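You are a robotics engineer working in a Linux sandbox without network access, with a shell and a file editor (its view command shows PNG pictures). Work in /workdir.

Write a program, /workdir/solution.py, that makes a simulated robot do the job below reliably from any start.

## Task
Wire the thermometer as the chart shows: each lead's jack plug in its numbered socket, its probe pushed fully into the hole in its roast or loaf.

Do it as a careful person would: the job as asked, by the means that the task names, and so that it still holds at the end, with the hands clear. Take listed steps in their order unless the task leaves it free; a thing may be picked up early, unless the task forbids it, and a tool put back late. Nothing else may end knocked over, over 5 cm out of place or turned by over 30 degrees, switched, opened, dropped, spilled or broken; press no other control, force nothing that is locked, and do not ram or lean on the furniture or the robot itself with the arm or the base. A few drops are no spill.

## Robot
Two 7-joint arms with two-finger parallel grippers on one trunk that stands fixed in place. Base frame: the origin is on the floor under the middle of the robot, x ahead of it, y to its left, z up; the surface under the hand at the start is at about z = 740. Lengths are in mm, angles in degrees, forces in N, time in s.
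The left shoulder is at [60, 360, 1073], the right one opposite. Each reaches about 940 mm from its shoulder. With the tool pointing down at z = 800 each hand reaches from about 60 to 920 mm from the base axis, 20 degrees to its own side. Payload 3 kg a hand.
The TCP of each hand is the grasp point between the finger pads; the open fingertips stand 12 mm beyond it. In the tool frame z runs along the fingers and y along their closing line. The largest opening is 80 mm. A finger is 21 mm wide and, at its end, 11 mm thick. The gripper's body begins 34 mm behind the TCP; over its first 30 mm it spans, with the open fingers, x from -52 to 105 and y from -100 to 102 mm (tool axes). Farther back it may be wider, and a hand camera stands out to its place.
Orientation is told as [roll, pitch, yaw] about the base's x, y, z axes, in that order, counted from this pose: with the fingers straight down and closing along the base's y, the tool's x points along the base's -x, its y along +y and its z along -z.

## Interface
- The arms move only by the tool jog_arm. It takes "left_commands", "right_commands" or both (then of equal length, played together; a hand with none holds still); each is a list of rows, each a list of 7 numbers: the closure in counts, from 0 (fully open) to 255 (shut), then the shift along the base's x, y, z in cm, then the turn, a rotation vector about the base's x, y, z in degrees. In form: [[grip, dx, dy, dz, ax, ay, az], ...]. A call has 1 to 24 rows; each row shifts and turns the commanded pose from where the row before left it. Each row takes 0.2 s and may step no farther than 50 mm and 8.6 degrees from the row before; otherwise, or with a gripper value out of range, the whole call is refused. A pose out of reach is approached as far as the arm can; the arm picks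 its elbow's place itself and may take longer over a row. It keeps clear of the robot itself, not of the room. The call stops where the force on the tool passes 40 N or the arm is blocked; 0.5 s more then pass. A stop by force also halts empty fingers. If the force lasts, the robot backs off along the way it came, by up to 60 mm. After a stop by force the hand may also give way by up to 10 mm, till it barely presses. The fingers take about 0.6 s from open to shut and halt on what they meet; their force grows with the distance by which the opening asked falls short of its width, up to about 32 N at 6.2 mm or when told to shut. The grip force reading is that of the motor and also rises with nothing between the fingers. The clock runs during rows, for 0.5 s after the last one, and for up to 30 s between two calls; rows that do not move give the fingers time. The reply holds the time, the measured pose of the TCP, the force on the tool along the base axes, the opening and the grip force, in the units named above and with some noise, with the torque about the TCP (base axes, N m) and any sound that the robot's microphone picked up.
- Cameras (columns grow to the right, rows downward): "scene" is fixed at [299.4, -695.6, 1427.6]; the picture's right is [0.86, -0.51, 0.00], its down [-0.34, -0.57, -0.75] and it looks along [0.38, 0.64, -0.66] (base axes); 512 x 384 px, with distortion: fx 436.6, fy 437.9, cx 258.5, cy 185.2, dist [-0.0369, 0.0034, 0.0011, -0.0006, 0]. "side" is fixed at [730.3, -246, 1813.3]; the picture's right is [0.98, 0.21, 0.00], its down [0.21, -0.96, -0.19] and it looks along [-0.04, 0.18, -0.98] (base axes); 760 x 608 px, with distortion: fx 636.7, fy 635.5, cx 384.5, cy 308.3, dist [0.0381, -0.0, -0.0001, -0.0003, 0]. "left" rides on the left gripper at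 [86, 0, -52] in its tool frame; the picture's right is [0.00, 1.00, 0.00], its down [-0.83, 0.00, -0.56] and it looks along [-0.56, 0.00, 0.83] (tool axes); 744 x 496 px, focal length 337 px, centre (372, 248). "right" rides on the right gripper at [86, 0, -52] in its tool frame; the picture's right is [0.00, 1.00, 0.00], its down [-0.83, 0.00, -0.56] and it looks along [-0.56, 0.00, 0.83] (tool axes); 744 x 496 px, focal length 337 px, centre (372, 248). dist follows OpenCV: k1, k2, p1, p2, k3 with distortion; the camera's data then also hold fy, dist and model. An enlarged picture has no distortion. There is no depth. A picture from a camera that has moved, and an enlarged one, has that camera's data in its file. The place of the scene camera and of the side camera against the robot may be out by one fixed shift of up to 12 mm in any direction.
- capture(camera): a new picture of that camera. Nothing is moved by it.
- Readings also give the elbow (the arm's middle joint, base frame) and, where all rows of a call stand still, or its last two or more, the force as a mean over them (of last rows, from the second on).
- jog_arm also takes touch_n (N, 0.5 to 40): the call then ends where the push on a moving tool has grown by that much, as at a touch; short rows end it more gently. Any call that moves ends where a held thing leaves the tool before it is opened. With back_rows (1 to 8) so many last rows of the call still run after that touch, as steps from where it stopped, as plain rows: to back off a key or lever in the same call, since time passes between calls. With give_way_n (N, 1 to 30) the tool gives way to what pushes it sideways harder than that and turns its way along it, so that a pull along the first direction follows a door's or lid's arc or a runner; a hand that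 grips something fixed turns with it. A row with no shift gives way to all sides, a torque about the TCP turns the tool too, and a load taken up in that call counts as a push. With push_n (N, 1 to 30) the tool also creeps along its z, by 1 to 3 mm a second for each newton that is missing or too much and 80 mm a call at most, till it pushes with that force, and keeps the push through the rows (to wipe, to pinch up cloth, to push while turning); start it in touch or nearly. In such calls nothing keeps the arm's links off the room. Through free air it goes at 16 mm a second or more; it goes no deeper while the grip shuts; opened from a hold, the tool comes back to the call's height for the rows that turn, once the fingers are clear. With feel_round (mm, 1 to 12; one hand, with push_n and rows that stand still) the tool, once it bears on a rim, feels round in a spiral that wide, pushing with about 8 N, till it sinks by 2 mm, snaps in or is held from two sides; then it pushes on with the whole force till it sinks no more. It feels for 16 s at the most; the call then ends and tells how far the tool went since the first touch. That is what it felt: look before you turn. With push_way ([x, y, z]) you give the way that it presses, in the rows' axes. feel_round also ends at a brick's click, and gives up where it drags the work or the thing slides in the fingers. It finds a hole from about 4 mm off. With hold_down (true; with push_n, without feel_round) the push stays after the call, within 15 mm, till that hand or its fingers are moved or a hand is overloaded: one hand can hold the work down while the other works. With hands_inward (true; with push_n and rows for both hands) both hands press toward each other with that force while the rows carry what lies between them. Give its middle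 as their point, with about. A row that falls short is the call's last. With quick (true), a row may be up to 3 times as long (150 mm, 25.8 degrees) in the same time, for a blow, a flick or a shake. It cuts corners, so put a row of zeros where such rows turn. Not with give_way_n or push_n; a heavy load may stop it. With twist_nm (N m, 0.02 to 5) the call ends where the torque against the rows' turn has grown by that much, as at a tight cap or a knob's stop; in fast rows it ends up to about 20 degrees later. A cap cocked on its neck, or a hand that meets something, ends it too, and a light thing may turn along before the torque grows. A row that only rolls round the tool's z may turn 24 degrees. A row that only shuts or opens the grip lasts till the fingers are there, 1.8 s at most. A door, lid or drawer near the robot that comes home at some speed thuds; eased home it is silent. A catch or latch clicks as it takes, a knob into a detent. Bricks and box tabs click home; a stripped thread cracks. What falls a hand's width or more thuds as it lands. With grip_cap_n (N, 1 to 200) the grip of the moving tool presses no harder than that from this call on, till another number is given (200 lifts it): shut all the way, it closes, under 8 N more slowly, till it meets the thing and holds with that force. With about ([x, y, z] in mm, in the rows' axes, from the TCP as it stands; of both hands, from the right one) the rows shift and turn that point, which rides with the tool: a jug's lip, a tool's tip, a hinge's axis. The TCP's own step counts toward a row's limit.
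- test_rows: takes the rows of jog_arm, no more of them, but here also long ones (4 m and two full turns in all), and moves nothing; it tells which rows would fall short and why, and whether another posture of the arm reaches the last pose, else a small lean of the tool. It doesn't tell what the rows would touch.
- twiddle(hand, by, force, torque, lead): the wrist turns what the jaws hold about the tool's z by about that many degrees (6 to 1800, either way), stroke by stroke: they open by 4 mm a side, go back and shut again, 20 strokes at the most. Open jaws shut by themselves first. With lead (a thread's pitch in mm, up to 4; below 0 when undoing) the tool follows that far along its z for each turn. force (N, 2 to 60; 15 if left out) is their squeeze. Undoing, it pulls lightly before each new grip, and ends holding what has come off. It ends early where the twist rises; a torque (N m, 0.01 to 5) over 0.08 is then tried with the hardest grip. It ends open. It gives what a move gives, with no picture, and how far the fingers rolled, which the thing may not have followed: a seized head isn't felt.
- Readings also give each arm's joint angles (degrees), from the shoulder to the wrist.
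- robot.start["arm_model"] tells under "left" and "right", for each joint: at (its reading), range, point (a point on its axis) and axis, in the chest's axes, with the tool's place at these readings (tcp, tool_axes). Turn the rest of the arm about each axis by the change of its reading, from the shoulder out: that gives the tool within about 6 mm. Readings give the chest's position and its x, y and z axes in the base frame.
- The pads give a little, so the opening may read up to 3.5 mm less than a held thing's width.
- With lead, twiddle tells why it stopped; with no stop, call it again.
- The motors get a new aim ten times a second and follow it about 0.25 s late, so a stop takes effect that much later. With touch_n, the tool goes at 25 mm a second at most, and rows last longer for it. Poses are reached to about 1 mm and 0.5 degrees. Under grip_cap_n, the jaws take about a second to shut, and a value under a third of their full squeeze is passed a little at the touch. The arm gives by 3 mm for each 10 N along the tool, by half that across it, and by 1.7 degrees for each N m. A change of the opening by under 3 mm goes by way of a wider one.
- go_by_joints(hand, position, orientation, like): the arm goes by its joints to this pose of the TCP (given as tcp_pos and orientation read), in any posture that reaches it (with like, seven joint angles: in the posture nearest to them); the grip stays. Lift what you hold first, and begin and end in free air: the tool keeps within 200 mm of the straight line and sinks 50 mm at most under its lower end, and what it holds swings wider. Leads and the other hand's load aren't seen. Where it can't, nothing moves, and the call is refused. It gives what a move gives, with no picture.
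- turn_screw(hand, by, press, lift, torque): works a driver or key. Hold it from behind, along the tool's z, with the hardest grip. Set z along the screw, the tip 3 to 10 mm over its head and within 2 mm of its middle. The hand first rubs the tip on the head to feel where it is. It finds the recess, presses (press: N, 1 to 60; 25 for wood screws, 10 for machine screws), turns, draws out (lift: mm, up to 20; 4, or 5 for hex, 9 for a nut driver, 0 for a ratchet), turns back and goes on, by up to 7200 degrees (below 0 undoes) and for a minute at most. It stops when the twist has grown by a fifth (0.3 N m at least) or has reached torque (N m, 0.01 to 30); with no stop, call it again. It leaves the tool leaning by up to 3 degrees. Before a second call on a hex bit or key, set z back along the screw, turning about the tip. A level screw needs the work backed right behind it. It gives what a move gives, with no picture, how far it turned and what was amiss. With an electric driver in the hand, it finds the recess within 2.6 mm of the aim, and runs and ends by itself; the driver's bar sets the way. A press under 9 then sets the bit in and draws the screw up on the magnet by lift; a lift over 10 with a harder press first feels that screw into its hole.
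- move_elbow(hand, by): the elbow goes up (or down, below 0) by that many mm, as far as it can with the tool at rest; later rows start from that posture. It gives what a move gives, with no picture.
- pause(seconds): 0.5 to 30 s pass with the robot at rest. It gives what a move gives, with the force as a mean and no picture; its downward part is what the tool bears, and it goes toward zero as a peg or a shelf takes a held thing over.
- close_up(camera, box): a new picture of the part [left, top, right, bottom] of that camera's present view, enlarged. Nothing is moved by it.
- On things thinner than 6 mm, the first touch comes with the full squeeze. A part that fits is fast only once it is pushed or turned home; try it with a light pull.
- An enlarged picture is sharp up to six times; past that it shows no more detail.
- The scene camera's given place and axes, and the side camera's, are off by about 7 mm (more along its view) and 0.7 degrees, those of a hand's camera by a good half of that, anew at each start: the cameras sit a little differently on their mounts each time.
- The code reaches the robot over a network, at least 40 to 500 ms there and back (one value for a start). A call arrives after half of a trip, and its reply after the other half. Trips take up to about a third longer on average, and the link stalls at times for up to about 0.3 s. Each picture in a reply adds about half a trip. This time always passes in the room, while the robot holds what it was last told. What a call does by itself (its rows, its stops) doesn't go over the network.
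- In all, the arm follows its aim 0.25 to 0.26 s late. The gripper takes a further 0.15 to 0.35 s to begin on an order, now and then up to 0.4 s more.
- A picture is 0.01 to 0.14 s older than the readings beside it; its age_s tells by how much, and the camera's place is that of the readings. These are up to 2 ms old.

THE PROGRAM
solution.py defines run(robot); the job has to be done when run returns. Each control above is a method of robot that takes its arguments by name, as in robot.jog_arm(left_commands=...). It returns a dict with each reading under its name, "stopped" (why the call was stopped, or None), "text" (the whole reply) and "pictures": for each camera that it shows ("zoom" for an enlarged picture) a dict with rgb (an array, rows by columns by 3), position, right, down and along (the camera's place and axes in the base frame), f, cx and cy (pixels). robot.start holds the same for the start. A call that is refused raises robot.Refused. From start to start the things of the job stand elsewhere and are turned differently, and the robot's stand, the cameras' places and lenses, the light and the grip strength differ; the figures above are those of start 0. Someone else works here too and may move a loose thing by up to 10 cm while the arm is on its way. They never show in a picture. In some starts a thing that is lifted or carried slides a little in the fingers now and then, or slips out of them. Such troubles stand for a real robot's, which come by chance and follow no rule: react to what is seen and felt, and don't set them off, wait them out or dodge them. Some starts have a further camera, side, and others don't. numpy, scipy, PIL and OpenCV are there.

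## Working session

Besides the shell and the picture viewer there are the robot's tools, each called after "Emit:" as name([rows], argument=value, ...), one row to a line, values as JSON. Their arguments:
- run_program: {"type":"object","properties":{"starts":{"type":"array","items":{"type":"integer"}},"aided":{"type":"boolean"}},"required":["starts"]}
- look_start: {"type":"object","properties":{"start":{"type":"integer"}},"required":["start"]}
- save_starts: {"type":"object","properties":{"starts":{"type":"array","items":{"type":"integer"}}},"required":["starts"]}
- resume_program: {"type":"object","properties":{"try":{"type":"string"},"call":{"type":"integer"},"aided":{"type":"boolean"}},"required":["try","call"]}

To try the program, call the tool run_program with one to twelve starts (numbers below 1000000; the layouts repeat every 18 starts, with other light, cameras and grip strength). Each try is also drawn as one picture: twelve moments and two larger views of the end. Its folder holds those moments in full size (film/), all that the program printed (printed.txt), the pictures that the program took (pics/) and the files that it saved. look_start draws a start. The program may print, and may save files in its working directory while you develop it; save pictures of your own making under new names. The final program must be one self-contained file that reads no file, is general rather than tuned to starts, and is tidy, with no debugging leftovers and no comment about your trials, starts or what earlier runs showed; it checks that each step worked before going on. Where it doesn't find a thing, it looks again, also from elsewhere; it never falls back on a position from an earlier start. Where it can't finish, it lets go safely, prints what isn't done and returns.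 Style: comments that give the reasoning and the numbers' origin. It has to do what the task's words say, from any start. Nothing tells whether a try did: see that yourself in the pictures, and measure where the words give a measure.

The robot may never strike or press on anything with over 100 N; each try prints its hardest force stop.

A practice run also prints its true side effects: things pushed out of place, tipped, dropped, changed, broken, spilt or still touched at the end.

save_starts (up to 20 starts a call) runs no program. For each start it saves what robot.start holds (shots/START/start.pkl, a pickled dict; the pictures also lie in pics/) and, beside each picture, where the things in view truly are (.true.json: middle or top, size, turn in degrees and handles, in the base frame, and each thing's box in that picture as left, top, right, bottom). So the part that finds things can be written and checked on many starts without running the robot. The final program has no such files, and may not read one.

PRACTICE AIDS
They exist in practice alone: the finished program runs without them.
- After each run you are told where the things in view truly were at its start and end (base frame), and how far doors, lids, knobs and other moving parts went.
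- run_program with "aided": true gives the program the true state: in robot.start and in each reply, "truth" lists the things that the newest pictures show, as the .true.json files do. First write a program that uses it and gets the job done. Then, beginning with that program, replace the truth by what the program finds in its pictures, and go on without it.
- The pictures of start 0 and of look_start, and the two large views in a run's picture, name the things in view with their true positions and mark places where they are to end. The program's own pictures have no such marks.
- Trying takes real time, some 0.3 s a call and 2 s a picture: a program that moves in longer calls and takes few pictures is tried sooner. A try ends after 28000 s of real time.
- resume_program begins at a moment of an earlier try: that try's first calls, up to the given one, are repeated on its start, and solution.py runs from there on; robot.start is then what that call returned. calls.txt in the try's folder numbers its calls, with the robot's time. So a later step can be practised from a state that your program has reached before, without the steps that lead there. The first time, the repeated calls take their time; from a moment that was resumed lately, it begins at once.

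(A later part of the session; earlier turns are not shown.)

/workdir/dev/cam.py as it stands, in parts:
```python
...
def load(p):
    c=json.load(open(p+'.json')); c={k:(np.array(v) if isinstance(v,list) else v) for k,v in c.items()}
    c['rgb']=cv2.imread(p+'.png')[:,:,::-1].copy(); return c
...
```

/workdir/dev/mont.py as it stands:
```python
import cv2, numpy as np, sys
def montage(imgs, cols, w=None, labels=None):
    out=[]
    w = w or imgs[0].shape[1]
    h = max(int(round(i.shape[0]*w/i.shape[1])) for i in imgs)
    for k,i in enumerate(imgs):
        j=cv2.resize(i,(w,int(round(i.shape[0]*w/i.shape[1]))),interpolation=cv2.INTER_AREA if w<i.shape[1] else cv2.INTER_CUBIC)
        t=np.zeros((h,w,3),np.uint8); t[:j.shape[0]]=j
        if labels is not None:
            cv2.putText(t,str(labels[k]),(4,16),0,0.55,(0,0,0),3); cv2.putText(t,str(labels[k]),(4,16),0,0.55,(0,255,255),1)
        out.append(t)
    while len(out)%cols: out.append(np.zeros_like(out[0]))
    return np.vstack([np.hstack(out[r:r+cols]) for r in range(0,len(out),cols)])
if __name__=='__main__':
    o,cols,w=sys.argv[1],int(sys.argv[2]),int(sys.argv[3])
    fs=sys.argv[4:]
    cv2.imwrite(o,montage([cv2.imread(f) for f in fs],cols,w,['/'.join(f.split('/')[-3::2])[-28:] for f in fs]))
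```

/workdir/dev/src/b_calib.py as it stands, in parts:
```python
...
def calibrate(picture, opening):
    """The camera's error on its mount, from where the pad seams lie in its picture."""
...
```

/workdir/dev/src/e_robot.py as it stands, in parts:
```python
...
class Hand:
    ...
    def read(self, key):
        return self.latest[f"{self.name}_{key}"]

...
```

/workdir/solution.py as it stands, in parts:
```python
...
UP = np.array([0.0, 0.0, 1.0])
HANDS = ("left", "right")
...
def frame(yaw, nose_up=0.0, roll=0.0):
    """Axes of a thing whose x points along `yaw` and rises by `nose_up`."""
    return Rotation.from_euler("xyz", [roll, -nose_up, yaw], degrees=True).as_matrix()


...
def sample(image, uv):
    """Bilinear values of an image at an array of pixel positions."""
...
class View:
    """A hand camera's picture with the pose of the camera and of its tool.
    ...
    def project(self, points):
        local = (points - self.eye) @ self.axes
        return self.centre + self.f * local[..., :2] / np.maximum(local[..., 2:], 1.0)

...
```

Emit:
run_program(starts=[0,1,2,3,4,5,6,7,8], aided=true)

```text
start 0: the program ran to its end; ended at 18 s after 21 calls; force stops 0; side effects: none; picture: runs/021_start0/film.png
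truly, at the start (base frame, mm): blue probe lead middle [671.0, -105.0, 742.0]; blue jack plug middle [672.0, 166.0, 746.0], turned -179.0 degrees; blue probe middle [675.0, -400.0, 747.0], turned -1.0 degrees; yellow probe lead middle [606.0, 49.0, 743.0]; yellow jack plug middle [569.0, -219.0, 746.0], turned -103.0 degrees; yellow probe middle [647.0, 342.0, 747.0], turned -9.0 degrees; green probe lead middle [662.0, -2.0, 744.0]; green jack plug middle [693.0, -263.0, 746.0], turned 169.0 degrees; green probe middle [599.0, 286.0, 747.0], turned 3.0 degrees; red probe lead middle [565.0, -77.0, 742.0]; red jack plug middle [543.0, 194.0, 746.0], turned -174.0 degrees; red probe middle [588.0, -372.0, 747.0], turned 4.0 degrees; pork roast middle [854.0, -252.0, 782.0], turned -101.0 degrees; meat loaf middle [830.0, -390.0, 780.0], turned -101.0 degrees; roasting tin middle [843.0, -321.0, 749.0], turned -101.0 degrees; grey thermometer middle [813.0, -40.0, 804.0], turned -90.0 degrees
truly, at the end (base frame, mm): blue probe lead middle [671.0, -105.0, 742.0]; blue jack plug middle [672.0, 166.0, 746.0], turned -179.0 degrees; blue probe middle [675.0, -400.0, 747.0], turned -1.0 degrees; yellow probe lead middle [606.0, 49.0, 743.0]; yellow jack plug middle [569.0, -219.0, 746.0], turned -103.0 degrees; yellow probe middle [647.0, 342.0, 747.0], turned -9.0 degrees; green probe lead middle [662.0, -2.0, 744.0]; green jack plug middle [693.0, -263.0, 746.0], turned 169.0 degrees; green probe middle [599.0, 286.0, 747.0], turned 3.0 degrees; red probe lead middle [565.0, -77.0, 742.0]; red jack plug middle [543.0, 194.0, 746.0], turned -174.0 degrees; red probe middle [588.0, -372.0, 747.0], turned 4.0 degrees; meat loaf middle [830.0, -390.0, 780.0], turned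 -101.0 degrees; pork roast middle [854.0, -252.0, 782.0], turned -101.0 degrees; roasting tin middle [843.0, -321.0, 749.0], turned -101.0 degrees; grey thermometer middle [813.0, -40.0, 804.0], turned -90.0 degrees
left [570, 280, 1070] None [ 644.9  279.3 1002.1] False
right [570, -280, 1070] None [ 642.4 -281.  1003.8] False
left [570, 240.0, 1070] None [ 642.4  239.3 1001.9] False
right [570, -320.0, 1070] None [ 644.7 -319.4 1000.8] False
left [540, 225.0, 930] None [635.1 226.2 900.8] False
right [540, -305.0, 930] None [ 635.  -303.6  898.9] False
right [570, -320.0, 1070] None [ 643.  -321.2 1002.8] False
left [540, -40.0, 930] None [636.7 -40.2 902.5] False
left [600, -40.0, 1180] None [ 700.5  -40.  1179.3] False

start 1: the program ran to its end; ended at 30 s after 21 calls; force stops 0; side effects: none; picture: runs/021_start1/film.png
truly, at the start (base frame, mm): blue probe lead middle [651.0, -66.0, 743.0]; blue jack plug middle [644.0, 199.0, 746.0], turned 172.0 degrees; blue probe middle [663.0, -355.0, 747.0], turned -10.0 degrees; yellow probe lead middle [540.0, 63.0, 742.0]; yellow jack plug middle [532.0, -207.0, 746.0], turned 180.0 degrees; yellow probe middle [551.0, 359.0, 747.0], turned -3.0 degrees; green probe lead middle [690.0, 83.0, 742.0]; green jack plug middle [716.0, -187.0, 746.0], turned -173.0 degrees; green probe middle [668.0, 377.0, 747.0], turned -4.0 degrees; red probe lead middle [659.0, 54.0, 743.0]; red jack plug middle [711.0, 318.0, 746.0], turned 174.0 degrees; red probe middle [614.0, -237.0, 747.0], turned -11.0 degrees; grey thermometer middle [787.0, 9.0, 804.0], turned -83.0 degrees; pork roast middle [848.0, -185.0, 782.0], turned -88.0 degrees; meat loaf middle [856.0, -325.0, 780.0], turned -88.0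 degrees; roasting tin middle [853.0, -255.0, 749.0], turned -88.0 degrees
truly, at the end (base frame, mm): blue probe lead middle [651.0, -66.0, 743.0]; blue jack plug middle [644.0, 199.0, 746.0], turned 172.0 degrees; blue probe middle [663.0, -355.0, 747.0], turned -10.0 degrees; yellow probe lead middle [540.0, 63.0, 742.0]; yellow jack plug middle [532.0, -207.0, 746.0], turned 180.0 degrees; yellow probe middle [551.0, 359.0, 747.0], turned -3.0 degrees; green probe lead middle [690.0, 83.0, 742.0]; green jack plug middle [716.0, -187.0, 746.0], turned -173.0 degrees; green probe middle [668.0, 377.0, 747.0], turned -4.0 degrees; red probe lead middle [659.0, 54.0, 743.0]; red jack plug middle [711.0, 318.0, 746.0], turned 174.0 degrees; red probe middle [614.0, -237.0, 747.0], turned -11.0 degrees; meat loaf middle [856.0, -325.0, 780.0], turned -88.0 degrees; pork roast middle [848.0, -185.0, 782.0], turned -88.0 degrees; roasting tin middle [853.0, -255.0, 749.0], turned -88.0 degrees; grey thermometer middle [787.0, 9.0, 804.0], turned -83.0 degrees
left [570, 280, 1070] None [642.6 277.8 999.6] False
right [570, -280, 1070] None [ 643.  -279.9 1002. ] False
left [570, 289.0, 1070] None [ 643.8  290.  1003.6] False
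right [570, -271.0, 1070] None [ 643.7 -270.  1001.9] False
left [540, 274.0, 930] None [637.5 275.9 901.4] False
right [540, -256.0, 930] None [ 635.6 -255.8  901. ] False
right [570, -271.0, 1070] None [ 644.8 -271.6 1000.3] False
left [540, 9.0, 930] None [634.6   5.4 901. ] False
left [600, 9.0, 1180] None [ 701.5   10.2 1183.6] False

start 2: the program crashed; ended at 7 s after 6 calls; force stops 0; side effects: none; picture: runs/021_start2/film.png
truly, at the start (base frame, mm): blue probe lead middle [642.0, 82.0, 743.0]; blue jack plug middle [644.0, 354.0, 746.0], turned -179.0 degrees; blue probe middle [633.0, -213.0, 747.0], turned -89.0 degrees; yellow probe lead middle [571.0, 109.0, 742.0]; yellow jack plug middle [559.0, -162.0, 746.0], turned 179.0 degrees; yellow probe middle [584.0, 405.0, 747.0], turned -3.0 degrees; green probe lead middle [701.0, 127.0, 742.0]; green jack plug middle [706.0, -143.0, 746.0], turned -177.0 degrees; green probe middle [696.0, 423.0, 747.0], turned 0.0 degrees; red probe lead middle [628.0, -88.0, 742.0]; red jack plug middle [582.0, 179.0, 746.0], turned -167.0 degrees; red probe middle [679.0, -379.0, 747.0], turned 9.0 degrees; meat loaf middle [841.0, -275.0, 780.0], turned -87.0 degrees; pork roast middle [832.0, -135.0, 782.0], turned -87.0 degrees; beef roast middle [826.0, 384.0, 786.0], turned -88.0 degrees; roasting tin middle [838.0, -205.0, 749.0], turned -87.0 degrees
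truly, at the end (base frame, mm): blue probe lead middle [642.0, 82.0, 743.0]; blue jack plug middle [644.0, 354.0, 746.0], turned -179.0 degrees; blue probe middle [633.0, -213.0, 747.0], turned -89.0 degrees; yellow probe lead middle [571.0, 109.0, 742.0]; yellow jack plug middle [559.0, -162.0, 746.0], turned 179.0 degrees; yellow probe middle [584.0, 405.0, 747.0], turned -3.0 degrees; green probe lead middle [701.0, 127.0, 742.0]; green jack plug middle [706.0, -143.0, 746.0], turned -177.0 degrees; green probe middle [696.0, 423.0, 747.0], turned 0.0 degrees; red probe lead middle [628.0, -88.0, 742.0]; red jack plug middle [582.0, 179.0, 746.0], turned -167.0 degrees; red probe middle [679.0, -379.0, 747.0], turned 9.0 degrees; bread loaf middle [838.0, 244.0, 794.0], turned -88.0 degrees; meat loaf middle [841.0, -275.0, 780.0], turned -87.0 degrees; beef roast middle [826.0, 384.0, 786.0], turned -88.0 degrees; roasting tin middle [833.0, 314.0, 749.0], turned -88.0 degrees
left [570, 280, 1070] None [ 643.7  278.6 1000.9] False
right [570, -280, 1070] None [ 642.2 -279.2 1003.1] False
Traceback (most recent call last):
  File "solution.py", line 274, in run
    y0=T['grey thermometer']['centre'][1]
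       ~^^^^^^^^^^^^^^^^^^^^
KeyError: 'grey thermometer'

start 3: the program ran to its end; ended at 23 s after 21 calls; force stops 0; side effects: none; picture: runs/021_start3/film.png
truly, at the start (base frame, mm): blue probe lead middle [646.0, -23.0, 742.0]; blue jack plug middle [640.0, 248.0, 746.0], turned -177.0 degrees; blue probe middle [654.0, -319.0, 747.0], turned 1.0 degrees; yellow probe lead middle [595.0, 62.0, 742.0]; yellow jack plug middle [583.0, -209.0, 746.0], turned 179.0 degrees; yellow probe middle [610.0, 358.0, 747.0], turned -4.0 degrees; green probe lead middle [689.0, 56.0, 742.0]; green jack plug middle [680.0, -215.0, 746.0], turned 180.0 degrees; green probe middle [699.0, 352.0, 747.0], turned -3.0 degrees; red probe lead middle [563.0, -19.0, 742.0]; red jack plug middle [577.0, 251.0, 746.0], turned 179.0 degrees; red probe middle [548.0, -315.0, 747.0], turned -4.0 degrees; bread loaf middle [842.0, 208.0, 794.0], turned -86.0 degrees; beef roast middle [826.0, 348.0, 786.0], turned -86.0 degrees; grey thermometer middle [813.0, 10.0, 804.0], turned -90.0 degrees; pork roast middle [856.0, -191.0, 782.0], turned -91.0 degrees
truly, at the end (base frame, mm): blue probe lead middle [646.0, -23.0, 742.0]; blue jack plug middle [640.0, 248.0, 746.0], turned -177.0 degrees; blue probe middle [654.0, -319.0, 747.0], turned 1.0 degrees; yellow probe lead middle [595.0, 62.0, 742.0]; yellow jack plug middle [583.0, -209.0, 746.0], turned 179.0 degrees; green probe lead middle [689.0, 56.0, 742.0]; green jack plug middle [680.0, -215.0, 746.0], turned 180.0 degrees; green probe middle [699.0, 352.0, 747.0], turned -3.0 degrees; red probe lead middle [563.0, -19.0, 742.0]; red jack plug middle [577.0, 251.0, 746.0], turned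 179.0 degrees; red probe middle [548.0, -315.0, 747.0], turned -4.0 degrees; meat loaf middle [857.0, -331.0, 780.0], turned -91.0 degrees; pork roast middle [856.0, -191.0, 782.0], turned -91.0 degrees; roasting tin middle [858.0, -261.0, 749.0], turned -91.0 degrees; grey thermometer middle [813.0, 10.0, 804.0], turned -90.0 degrees
left [570, 280, 1070] None [ 641.3  280.9 1002.2] False
right [570, -280, 1070] None [ 644.7 -280.1 1002.5] False
left [570, 290.0, 1070] None [ 643.6  290.4 1001.1] False
right [570, -270.0, 1070] None [ 642.7 -271.8  999.9] False
left [540, 275.0, 930] None [638.9 274.4 900.5] False
right [540, -255.0, 930] None [ 636.4 -251.8  902.9] False
right [570, -270.0, 1070] None [ 644.9 -269.8 1000.4] False
left [540, 10.0, 930] None [635.6   9.3 900.6] False
left [600, 10.0, 1180] None [ 698.7   11.2 1183.2] False

start 4: the program ran to its end; ended at 22 s after 21 calls; force stops 0; side effects: none; picture: runs/021_start4/film.png
truly, at the start (base frame, mm): blue probe lead middle [671.0, 29.0, 743.0]; blue jack plug middle [635.0, 296.0, 746.0], turned -79.0 degrees; blue probe middle [680.0, -267.0, 747.0], turned 1.0 degrees; yellow probe lead middle [574.0, 184.0, 742.0]; yellow jack plug middle [547.0, -86.0, 746.0], turned 176.0 degrees; yellow probe middle [605.0, 478.0, 747.0], turned -7.0 degrees; green probe lead middle [651.0, 129.0, 742.0]; green jack plug middle [664.0, -141.0, 746.0], turned -178.0 degrees; green probe middle [649.0, 425.0, 747.0], turned 2.0 degrees; red probe lead middle [645.0, 175.0, 743.0]; red jack plug middle [709.0, 437.0, 746.0], turned 173.0 degrees; red probe middle [612.0, -113.0, 747.0], turned 7.0 degrees; meat loaf middle [822.0, -230.0, 780.0], turned -97.0 degrees; pork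 roast middle [835.0, -91.0, 782.0], turned -97.0 degrees; roasting tin middle [830.0, -161.0, 749.0], turned -97.0 degrees; grey thermometer middle [804.0, 108.0, 804.0], turned -92.0 degrees
truly, at the end (base frame, mm): blue probe lead middle [671.0, 29.0, 743.0]; blue jack plug middle [635.0, 296.0, 746.0], turned -79.0 degrees; blue probe middle [680.0, -267.0, 747.0], turned 1.0 degrees; yellow probe lead middle [574.0, 184.0, 742.0]; yellow jack plug middle [547.0, -86.0, 746.0], turned 176.0 degrees; yellow probe middle [605.0, 478.0, 747.0], turned -7.0 degrees; green probe lead middle [651.0, 129.0, 742.0]; green jack plug middle [664.0, -141.0, 746.0], turned -178.0 degrees; green probe middle [649.0, 425.0, 747.0], turned 2.0 degrees; red probe lead middle [645.0, 175.0, 743.0]; red jack plug middle [709.0, 437.0, 746.0], turned 173.0 degrees; red probe middle [612.0, -113.0, 747.0], turned 7.0 degrees; meat loaf middle [822.0, -230.0, 780.0], turned -97.0 degrees; pork roast middle [835.0, -91.0, 782.0], turned -97.0 degrees; roasting tin middle [830.0, -161.0, 749.0], turned -97.0 degrees; grey thermometer middle [804.0, 108.0, 804.0], turned -92.0 degrees
left [570, 280, 1070] None [ 642.8  279.9 1000.5] False
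right [570, -280, 1070] None [ 642.6 -280.4 1001.8] False
left [570, 388.0, 1070] None [ 641.8  388.5 1002.4] False
right [570, -172.0, 1070] None [ 643.5 -170.1 1001.5] False
left [540, 373.0, 930] None [636.9 376.5 900.9] False
right [540, -157.0, 930] None [ 636.3 -156.9  902.5] False
right [570, -172.0, 1070] None [ 645.6 -172.2 1000.4] False
left [540, 108.0, 930] None [635.1 104.1 900.6] False
left [600, 108.0, 1180] None [ 702.1  110.6 1180.7] False

start 5: the program ran to its end; ended at 22 s after 21 calls; force stops 0; side effects: none; picture: runs/021_start5/film.png
truly, at the start (base frame, mm): blue probe lead middle [625.0, 55.0, 742.0]; blue jack plug middle [622.0, 325.0, 746.0], turned -177.0 degrees; blue probe middle [633.0, -241.0, 747.0], turned 0.0 degrees; yellow probe lead middle [548.0, -2.0, 742.0]; yellow jack plug middle [532.0, -272.0, 746.0], turned 178.0 degrees; yellow probe middle [567.0, 294.0, 747.0], turned -5.0 degrees; green probe lead middle [664.0, 52.0, 742.0]; green jack plug middle [665.0, -219.0, 746.0], turned -178.0 degrees; green probe middle [663.0, 348.0, 747.0], turned -1.0 degrees; red probe lead middle [635.0, -74.0, 743.0]; red jack plug middle [618.0, 196.0, 746.0], turned -89.0 degrees; red probe middle [648.0, -370.0, 747.0], turned 2.0 degrees; grey thermometer middle [813.0, 10.0, 804.0], turned -90.0 degrees; bread loaf middle [871.0, 219.0, 794.0], turned -82.0 degrees; beef roast middle [844.0, 357.0, 786.0], turned -82.0 degrees; roasting tin middle [859.0, 288.0, 749.0], turned -82.0 degrees
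truly, at the end (base frame, mm): blue probe lead middle [625.0, 55.0, 742.0]; blue jack plug middle [622.0, 325.0, 746.0], turned -177.0 degrees; blue probe middle [633.0, -241.0, 747.0], turned 0.0 degrees; yellow probe lead middle [548.0, -2.0, 742.0]; yellow jack plug middle [532.0, -272.0, 746.0], turned 178.0 degrees; yellow probe middle [567.0, 294.0, 747.0], turned -5.0 degrees; green probe lead middle [664.0, 52.0, 742.0]; green jack plug middle [665.0, -219.0, 746.0], turned -178.0 degrees; green probe middle [663.0, 348.0, 747.0], turned -1.0 degrees; red probe lead middle [635.0, -74.0, 743.0]; red jack plug middle [618.0, 196.0, 746.0], turned -89.0 degrees; red probe middle [648.0, -370.0, 747.0], turned 2.0 degrees; meat loaf middle [831.0, -322.0, 780.0], turned -87.0 degrees; pork roast middle [820.0, -182.0, 782.0], turned -87.0 degrees; roasting tin middle [827.0, -252.0, 749.0], turned -87.0 degrees; grey thermometer middle [813.0, 10.0, 804.0], turned -90.0 degrees
left [570, 280, 1070] None [ 645.7  280.7 1000. ] False
right [570, -280, 1070] None [ 644.1 -278.7 1000.6] False
left [570, 290.0, 1070] None [ 641.2  290.3 1000.9] False
right [570, -270.0, 1070] None [ 643.8 -271.  1001. ] False
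left [540, 275.0, 930] None [636.8 273.4 903.5] False
right [540, -255.0, 930] None [ 633.6 -254.1  903.4] False
right [570, -270.0, 1070] None [ 642.1 -269.5 1001.2] False
left [540, 10.0, 930] None [636.2   7.9 902.8] False
left [600, 10.0, 1180] None [ 700.1   11.3 1179.3] False

start 6: the program ran to its end; ended at 29 s after 21 calls; force stops 0; side effects: none; picture: runs/021_start6/film.png
truly, at the start (base frame, mm): blue probe lead middle [643.0, -60.0, 743.0]; blue jack plug middle [633.0, 210.0, 746.0], turned -177.0 degrees; blue probe middle [670.0, -354.0, 747.0], turned 3.0 degrees; yellow probe lead middle [608.0, 81.0, 742.0]; yellow jack plug middle [624.0, -189.0, 746.0], turned -174.0 degrees; yellow probe middle [592.0, 377.0, 747.0], turned 2.0 degrees; green probe lead middle [646.0, -19.0, 742.0]; green jack plug middle [634.0, -287.0, 746.0], turned -176.0 degrees; green probe middle [672.0, 274.0, 747.0], turned -6.0 degrees; red probe lead middle [583.0, -85.0, 742.0]; red jack plug middle [580.0, 186.0, 746.0], turned -177.0 degrees; red probe middle [587.0, -381.0, 747.0], turned 0.0 degrees; bread loaf middle [853.0, 199.0, 794.0], turned -85.0 degrees; beef roast middle [834.0, 338.0, 786.0], turned -85.0 degrees; roasting tin middle [845.0, 269.0, 749.0], turned -85.0 degrees; grey thermometer middle [815.0, 8.0, 804.0], turned -91.0 degrees
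truly, at the end (base frame, mm): blue probe lead middle [643.0, -60.0, 743.0]; blue jack plug middle [633.0, 210.0, 746.0], turned -177.0 degrees; blue probe middle [670.0, -354.0, 747.0], turned 3.0 degrees; yellow probe lead middle [608.0, 81.0, 742.0]; yellow jack plug middle [624.0, -189.0, 746.0], turned -174.0 degrees; yellow probe middle [592.0, 377.0, 747.0], turned 2.0 degrees; green probe lead middle [646.0, -19.0, 742.0]; green jack plug middle [634.0, -287.0, 746.0], turned -176.0 degrees; green probe middle [672.0, 274.0, 747.0], turned -6.0 degrees; red probe lead middle [583.0, -85.0, 742.0]; red jack plug middle [580.0, 186.0, 746.0], turned -177.0 degrees; red probe middle [587.0, -381.0, 747.0], turned 0.0 degrees; meat loaf middle [838.0, -313.0, 780.0], turned -88.0 degrees; pork roast middle [830.0, -173.0, 782.0], turned -88.0 degrees; roasting tin middle [835.0, -243.0, 749.0], turned -88.0 degrees; grey thermometer middle [815.0, 8.0, 804.0], turned -91.0 degrees
left [570, 280, 1070] None [ 642.1  281.9 1001.2] False
right [570, -280, 1070] None [ 641.7 -280.4 1001.2] False
left [570, 288.0, 1070] None [ 644.3  287.9 1002.1] False
right [570, -272.0, 1070] None [ 642.6 -273.3 1000.9] False
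left [540, 273.0, 930] None [636.  272.1 902.6] False
right [540, -257.0, 930] None [ 637.1 -257.6  904.1] False
right [570, -272.0, 1070] None [ 643.3 -271.7  999.8] False
left [540, 8.0, 930] None [636.4   7.8 900.6] False
left [600, 8.0, 1180] None [ 701.5    7.6 1181.5] False

start 7: the program ran to its end; ended at 27 s after 21 calls; force stops 0; side effects: none; picture: runs/021_start7/film.png
truly, at the start (base frame, mm): blue probe lead middle [623.0, 105.0, 742.0]; blue jack plug middle [606.0, 374.0, 746.0], turned -172.0 degrees; blue probe middle [650.0, -189.0, 747.0], turned 3.0 degrees; yellow probe lead middle [542.0, 108.0, 742.0]; yellow jack plug middle [547.0, -163.0, 746.0], turned -177.0 degrees; yellow probe middle [536.0, 404.0, 747.0], turned 0.0 degrees; green probe lead middle [680.0, 108.0, 742.0]; green jack plug middle [683.0, -163.0, 746.0], turned -178.0 degrees; green probe middle [677.0, 404.0, 747.0], turned 0.0 degrees; red probe lead middle [632.0, 20.0, 743.0]; red jack plug middle [660.0, 282.0, 746.0], turned -163.0 degrees; red probe middle [589.0, -271.0, 747.0], turned -10.0 degrees; bread loaf middle [826.0, 207.0, 794.0], turned -90.0 degrees; beef roast middle [820.0, 347.0, 786.0], turned -90.0 degrees; roasting tin middle [824.0, 277.0, 749.0], turned -90.0 degrees; grey thermometer middle [813.0, 10.0, 804.0], turned -90.0 degrees
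truly, at the end (base frame, mm): blue probe lead middle [623.0, 105.0, 742.0]; blue jack plug middle [606.0, 374.0, 746.0], turned -172.0 degrees; blue probe middle [650.0, -189.0, 747.0], turned 3.0 degrees; yellow probe lead middle [542.0, 108.0, 742.0]; yellow jack plug middle [547.0, -163.0, 746.0], turned -177.0 degrees; yellow probe middle [536.0, 404.0, 747.0], turned 0.0 degrees; green probe lead middle [680.0, 108.0, 742.0]; green jack plug middle [683.0, -163.0, 746.0], turned -178.0 degrees; green probe middle [677.0, 404.0, 747.0], turned 0.0 degrees; red probe lead middle [632.0, 20.0, 743.0]; red jack plug middle [660.0, 282.0, 746.0], turned -163.0 degrees; red probe middle [589.0, -271.0, 747.0], turned -10.0 degrees; meat loaf middle [838.0, -316.0, 780.0], turned -85.0 degrees; pork roast middle [823.0, -176.0, 782.0], turned -85.0 degrees; roasting tin middle [832.0, -246.0, 749.0], turned -85.0 degrees; grey thermometer middle [813.0, 10.0, 804.0], turned -90.0 degrees
left [570, 280, 1070] None [ 644.6  279.2 1001.4] False
right [570, -280, 1070] None [ 644.8 -277.9 1001.6] False
left [570, 290.0, 1070] None [ 644.   291.3 1001. ] False
right [570, -270.0, 1070] None [ 642.2 -270.5 1000. ] False
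left [540, 275.0, 930] None [636.3 274.6 902.9] False
right [540, -255.0, 930] None [ 637.3 -253.7  901.9] False
right [570, -270.0, 1070] None [ 642.7 -272.7 1001.5] False
left [540, 10.0, 930] None [634.2  10.2 898.3] False
left [600, 10.0, 1180] None [ 701.7    8.7 1184.1] False

start 8: the program ran to its end; ended at 23 s after 21 calls; force stops 0; side effects: none; picture: runs/021_start8/film.png
truly, at the start (base frame, mm): blue probe lead middle [647.0, 11.0, 742.0]; blue jack plug middle [650.0, 282.0, 746.0], turned -179.0 degrees; blue probe middle [645.0, -285.0, 747.0], turned -1.0 degrees; yellow probe lead middle [549.0, 6.0, 742.0]; yellow jack plug middle [547.0, -265.0, 746.0], turned 180.0 degrees; yellow probe middle [553.0, 302.0, 747.0], turned -1.0 degrees; green probe lead middle [686.0, -111.0, 742.0]; green jack plug middle [696.0, -382.0, 746.0], turned -176.0 degrees; green probe middle [676.0, 185.0, 747.0], turned 1.0 degrees; red probe lead middle [571.0, -135.0, 742.0]; red jack plug middle [540.0, 134.0, 746.0], turned -85.0 degrees; red probe middle [603.0, -429.0, 747.0], turned 5.0 degrees; bread loaf middle [842.0, 151.0, 794.0], turned -94.0 degrees; beef roast middle [845.0, 291.0, 786.0], turned -94.0 degrees; roasting tin middle [845.0, 221.0, 749.0], turned -94.0 degrees; grey thermometer middle [826.0, -36.0, 804.0], turned -85.0 degrees
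truly, at the end (base frame, mm): blue probe lead middle [647.0, 11.0, 742.0]; blue jack plug middle [650.0, 282.0, 746.0], turned -179.0 degrees; blue probe middle [645.0, -285.0, 747.0], turned -1.0 degrees; yellow probe lead middle [549.0, 6.0, 742.0]; yellow jack plug middle [547.0, -265.0, 746.0], turned 180.0 degrees; yellow probe middle [553.0, 302.0, 747.0], turned -1.0 degrees; green probe lead middle [686.0, -111.0, 742.0]; green jack plug middle [696.0, -382.0, 746.0], turned -176.0 degrees; green probe middle [676.0, 185.0, 747.0], turned 1.0 degrees; red probe lead middle [571.0, -135.0, 742.0]; red jack plug middle [540.0, 134.0, 746.0], turned -85.0 degrees; red probe middle [603.0, -429.0, 747.0], turned 5.0 degrees; pork roast middle [849.0, -227.0, 782.0], turned -84.0 degrees; meat loaf middle [866.0, -365.0, 780.0], turned -84.0 degrees; roasting tin middle [859.0, -296.0, 749.0], turned -84.0 degrees; grey thermometer middle [826.0, -36.0, 804.0], turned -85.0 degrees
left [570, 280, 1070] None [ 643.2  279.2 1003.3] False
right [570, -280, 1070] None [ 643.7 -277.4 1000.3] False
left [570, 244.0, 1070] None [ 642.6  244.1 1000.7] False
right [570, -316.0, 1070] None [ 645.  -316.5 1000.9] False
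left [540, 229.0, 930] None [636.3 227.2 901.1] False
right [540, -301.0, 930] None [ 635.9 -301.2  903.7] False
right [570, -316.0, 1070] None [ 641.  -316.8 1000.8] False
left [540, -36.0, 930] None [636.9 -35.1 901.8] False
left [600, -36.0, 1180] None [ 700.5  -35.6 1182.6] False
```

```bash
cd /workdir && cat > /tmp/v.py <<'E'
import pickle,sys,cv2
sys.path.insert(0,'dev')
from mont import montage
ims=[];lab=[]
for s in (1,4,8):
    L,T=pickle.load(open(f'runs/021_start{s}/log.pkl','rb'))
    for k in ('survey right','survey left','chart','tin right','tin left','therm'):
        ims.append(L[k][1]['rgb'][:,:,::-1]); lab.append(f"{s} {k}")
cv2.imwrite('view/a.png',montage(ims[:12],3,620,lab))
E
python3 /tmp/v.py
```

```text
(no output)
```

View /workdir/view/a.png

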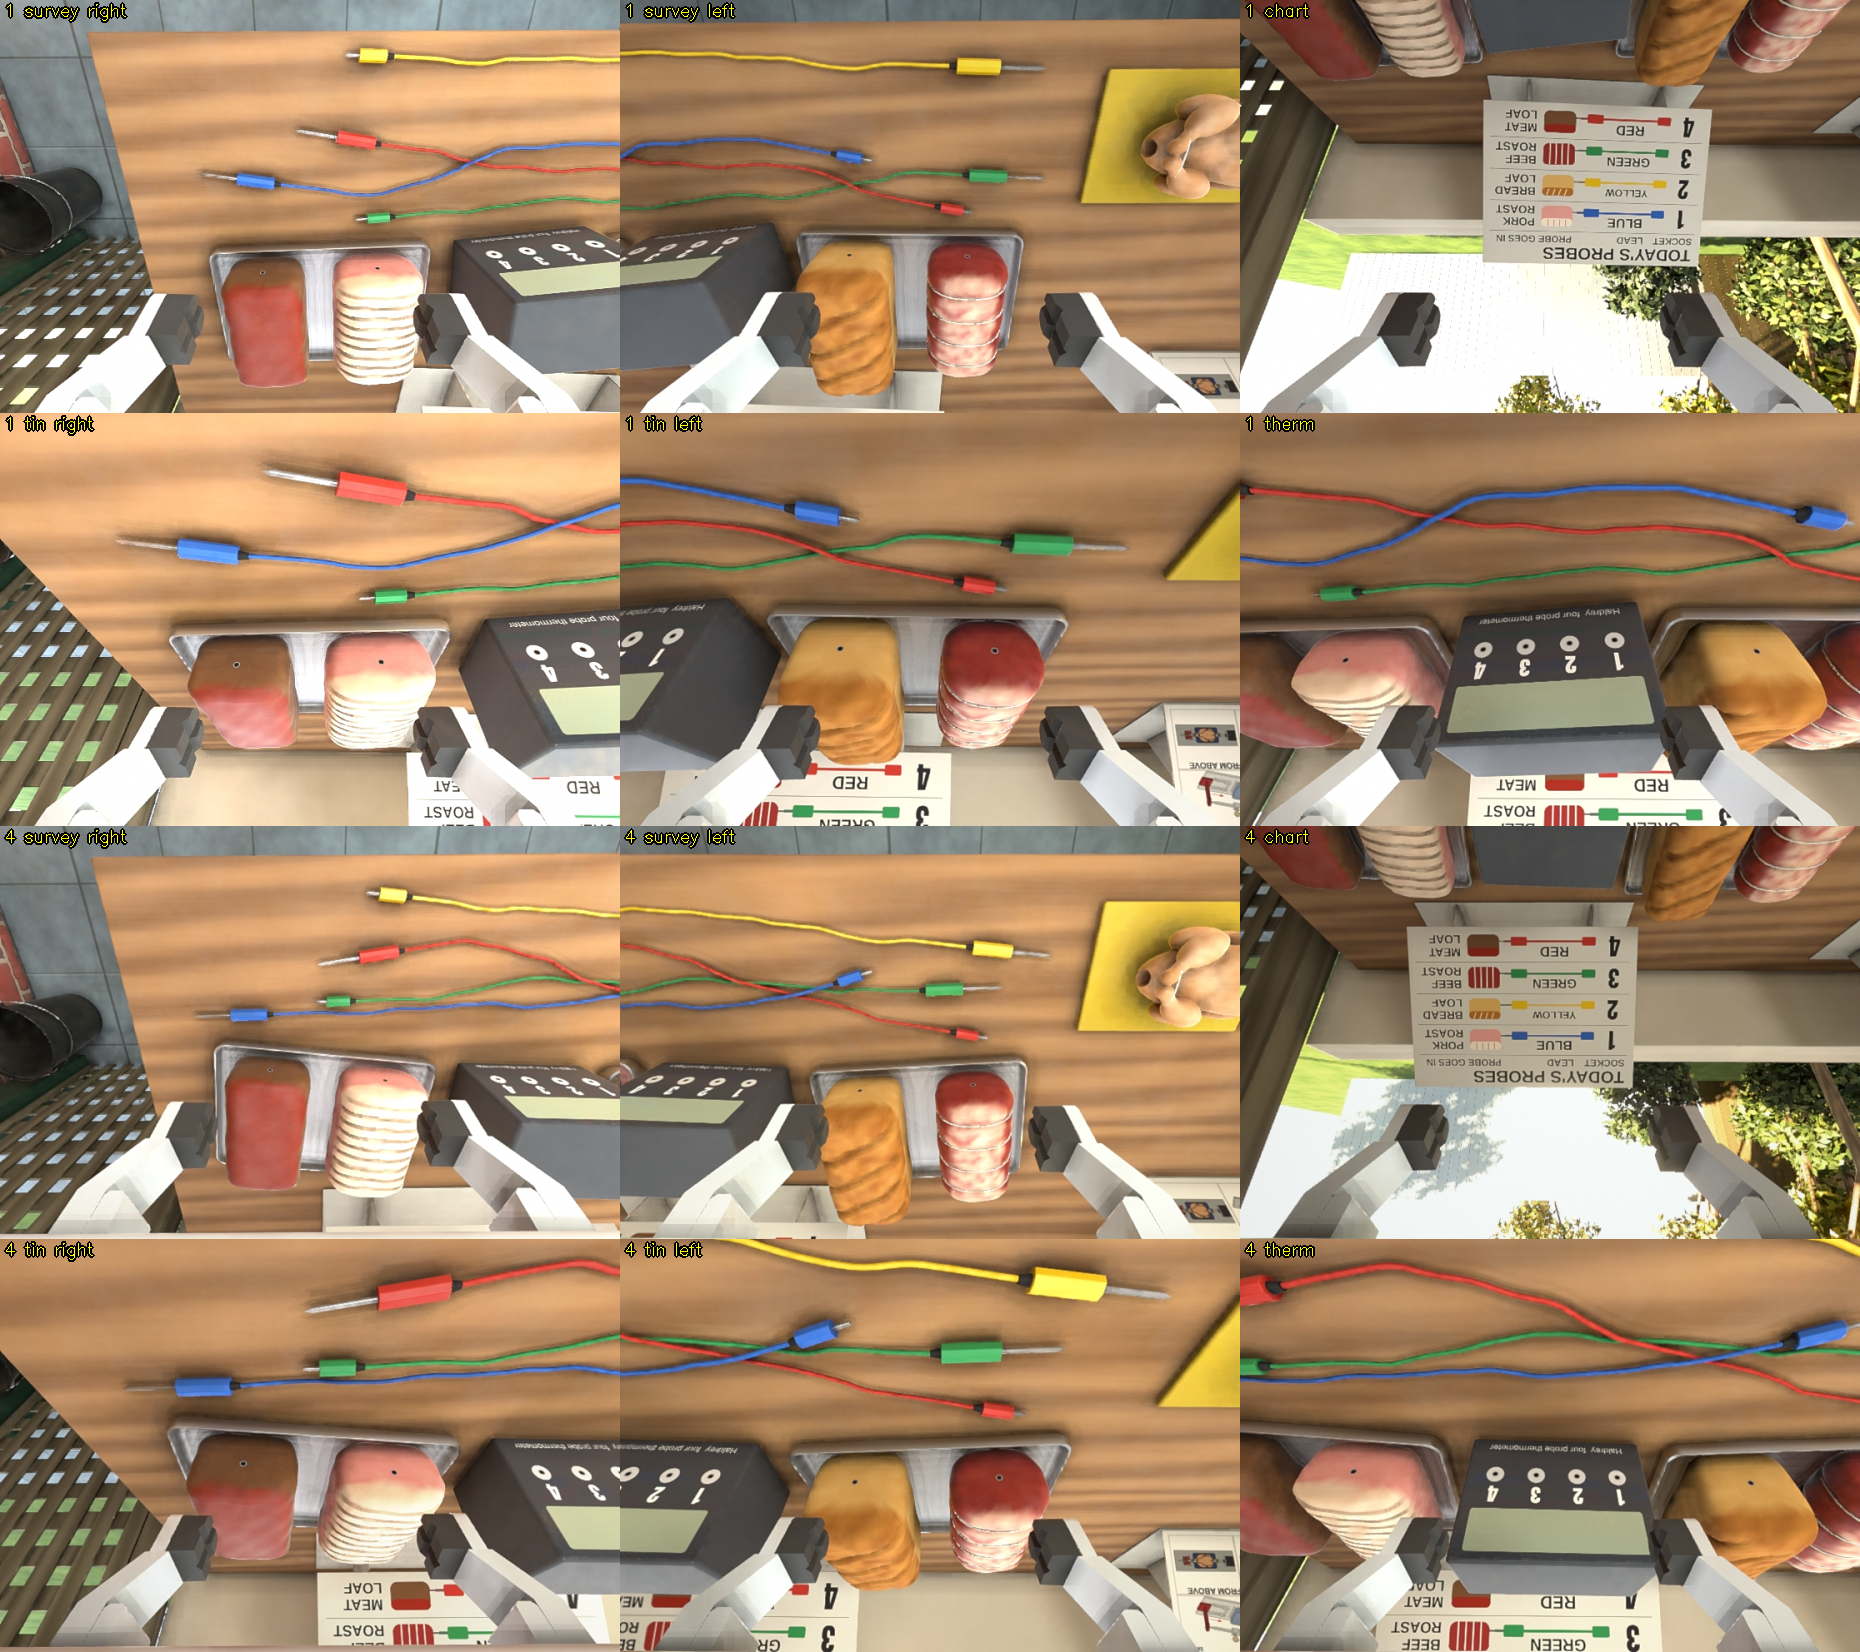

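```bash
cd /workdir && cat > dev/L.py <<'E'
import pickle,sys,glob,time
sys.path.insert(0,'/workdir/dev')
from mont import montage
exec(''.join(open(f).read() for f in sorted(glob.glob('/workdir/dev/src/*.py'))))
np.set_printoptions(precision=2,suppress=True,linewidth=170)
def load21(s):
    L,T=pickle.load(open(f'/workdir/runs/021_start{s}/log.pkl','rb'))
    M={h:calibrate(L['cal '+h][1],80)[0] for h in HANDS}
    return {k:View(p,M[h]) for k,(h,p) in L.items()},T
S21=(0,1,3,4,5,6,7,8)
E
cat > /tmp/t5.py <<'E'
exec(open('dev/L.py').read())
o=[]
for s in (0,1,8):
    V,T=load21(s); t=T['grey thermometer']; F=frame(t['yaw']+90); O=np.array(t['centre'])-50*F[:,0]; O[2]=788
    Z,Y=np.meshgrid(np.arange(90,-50,-.25),np.arange(100,-100,-.25),indexing='ij')
    im=sample(V['therm'].rgb,V['therm'].project(O+Y[...,None]*F[:,1]+Z[...,None]*UP))[:,:,::-1].copy()
    for y in range(0,800,40): cv2.line(im,(y,0),(y,8),(0,0,255),1)
    im[360]=(0,0,255); im[:,400]=(0,0,255); o.append(im)
    g=im[:,:,1].astype(float); print(np.where(g[140:170].mean(0)>g[150,300:380].mean()*.7)[0][[0,-1]],np.where(g[40:250,300:380].mean(1)>g[150,300:380].mean()*.75)[0][[0,-1]]+40)
cv2.imwrite('view/a.png',montage(o,3,600))
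E
python3 /tmp/t5.py
```

```text
[104 688] [ 40 226]
[105 743] [ 40 232]
[ 50 758] [ 40 231]
```

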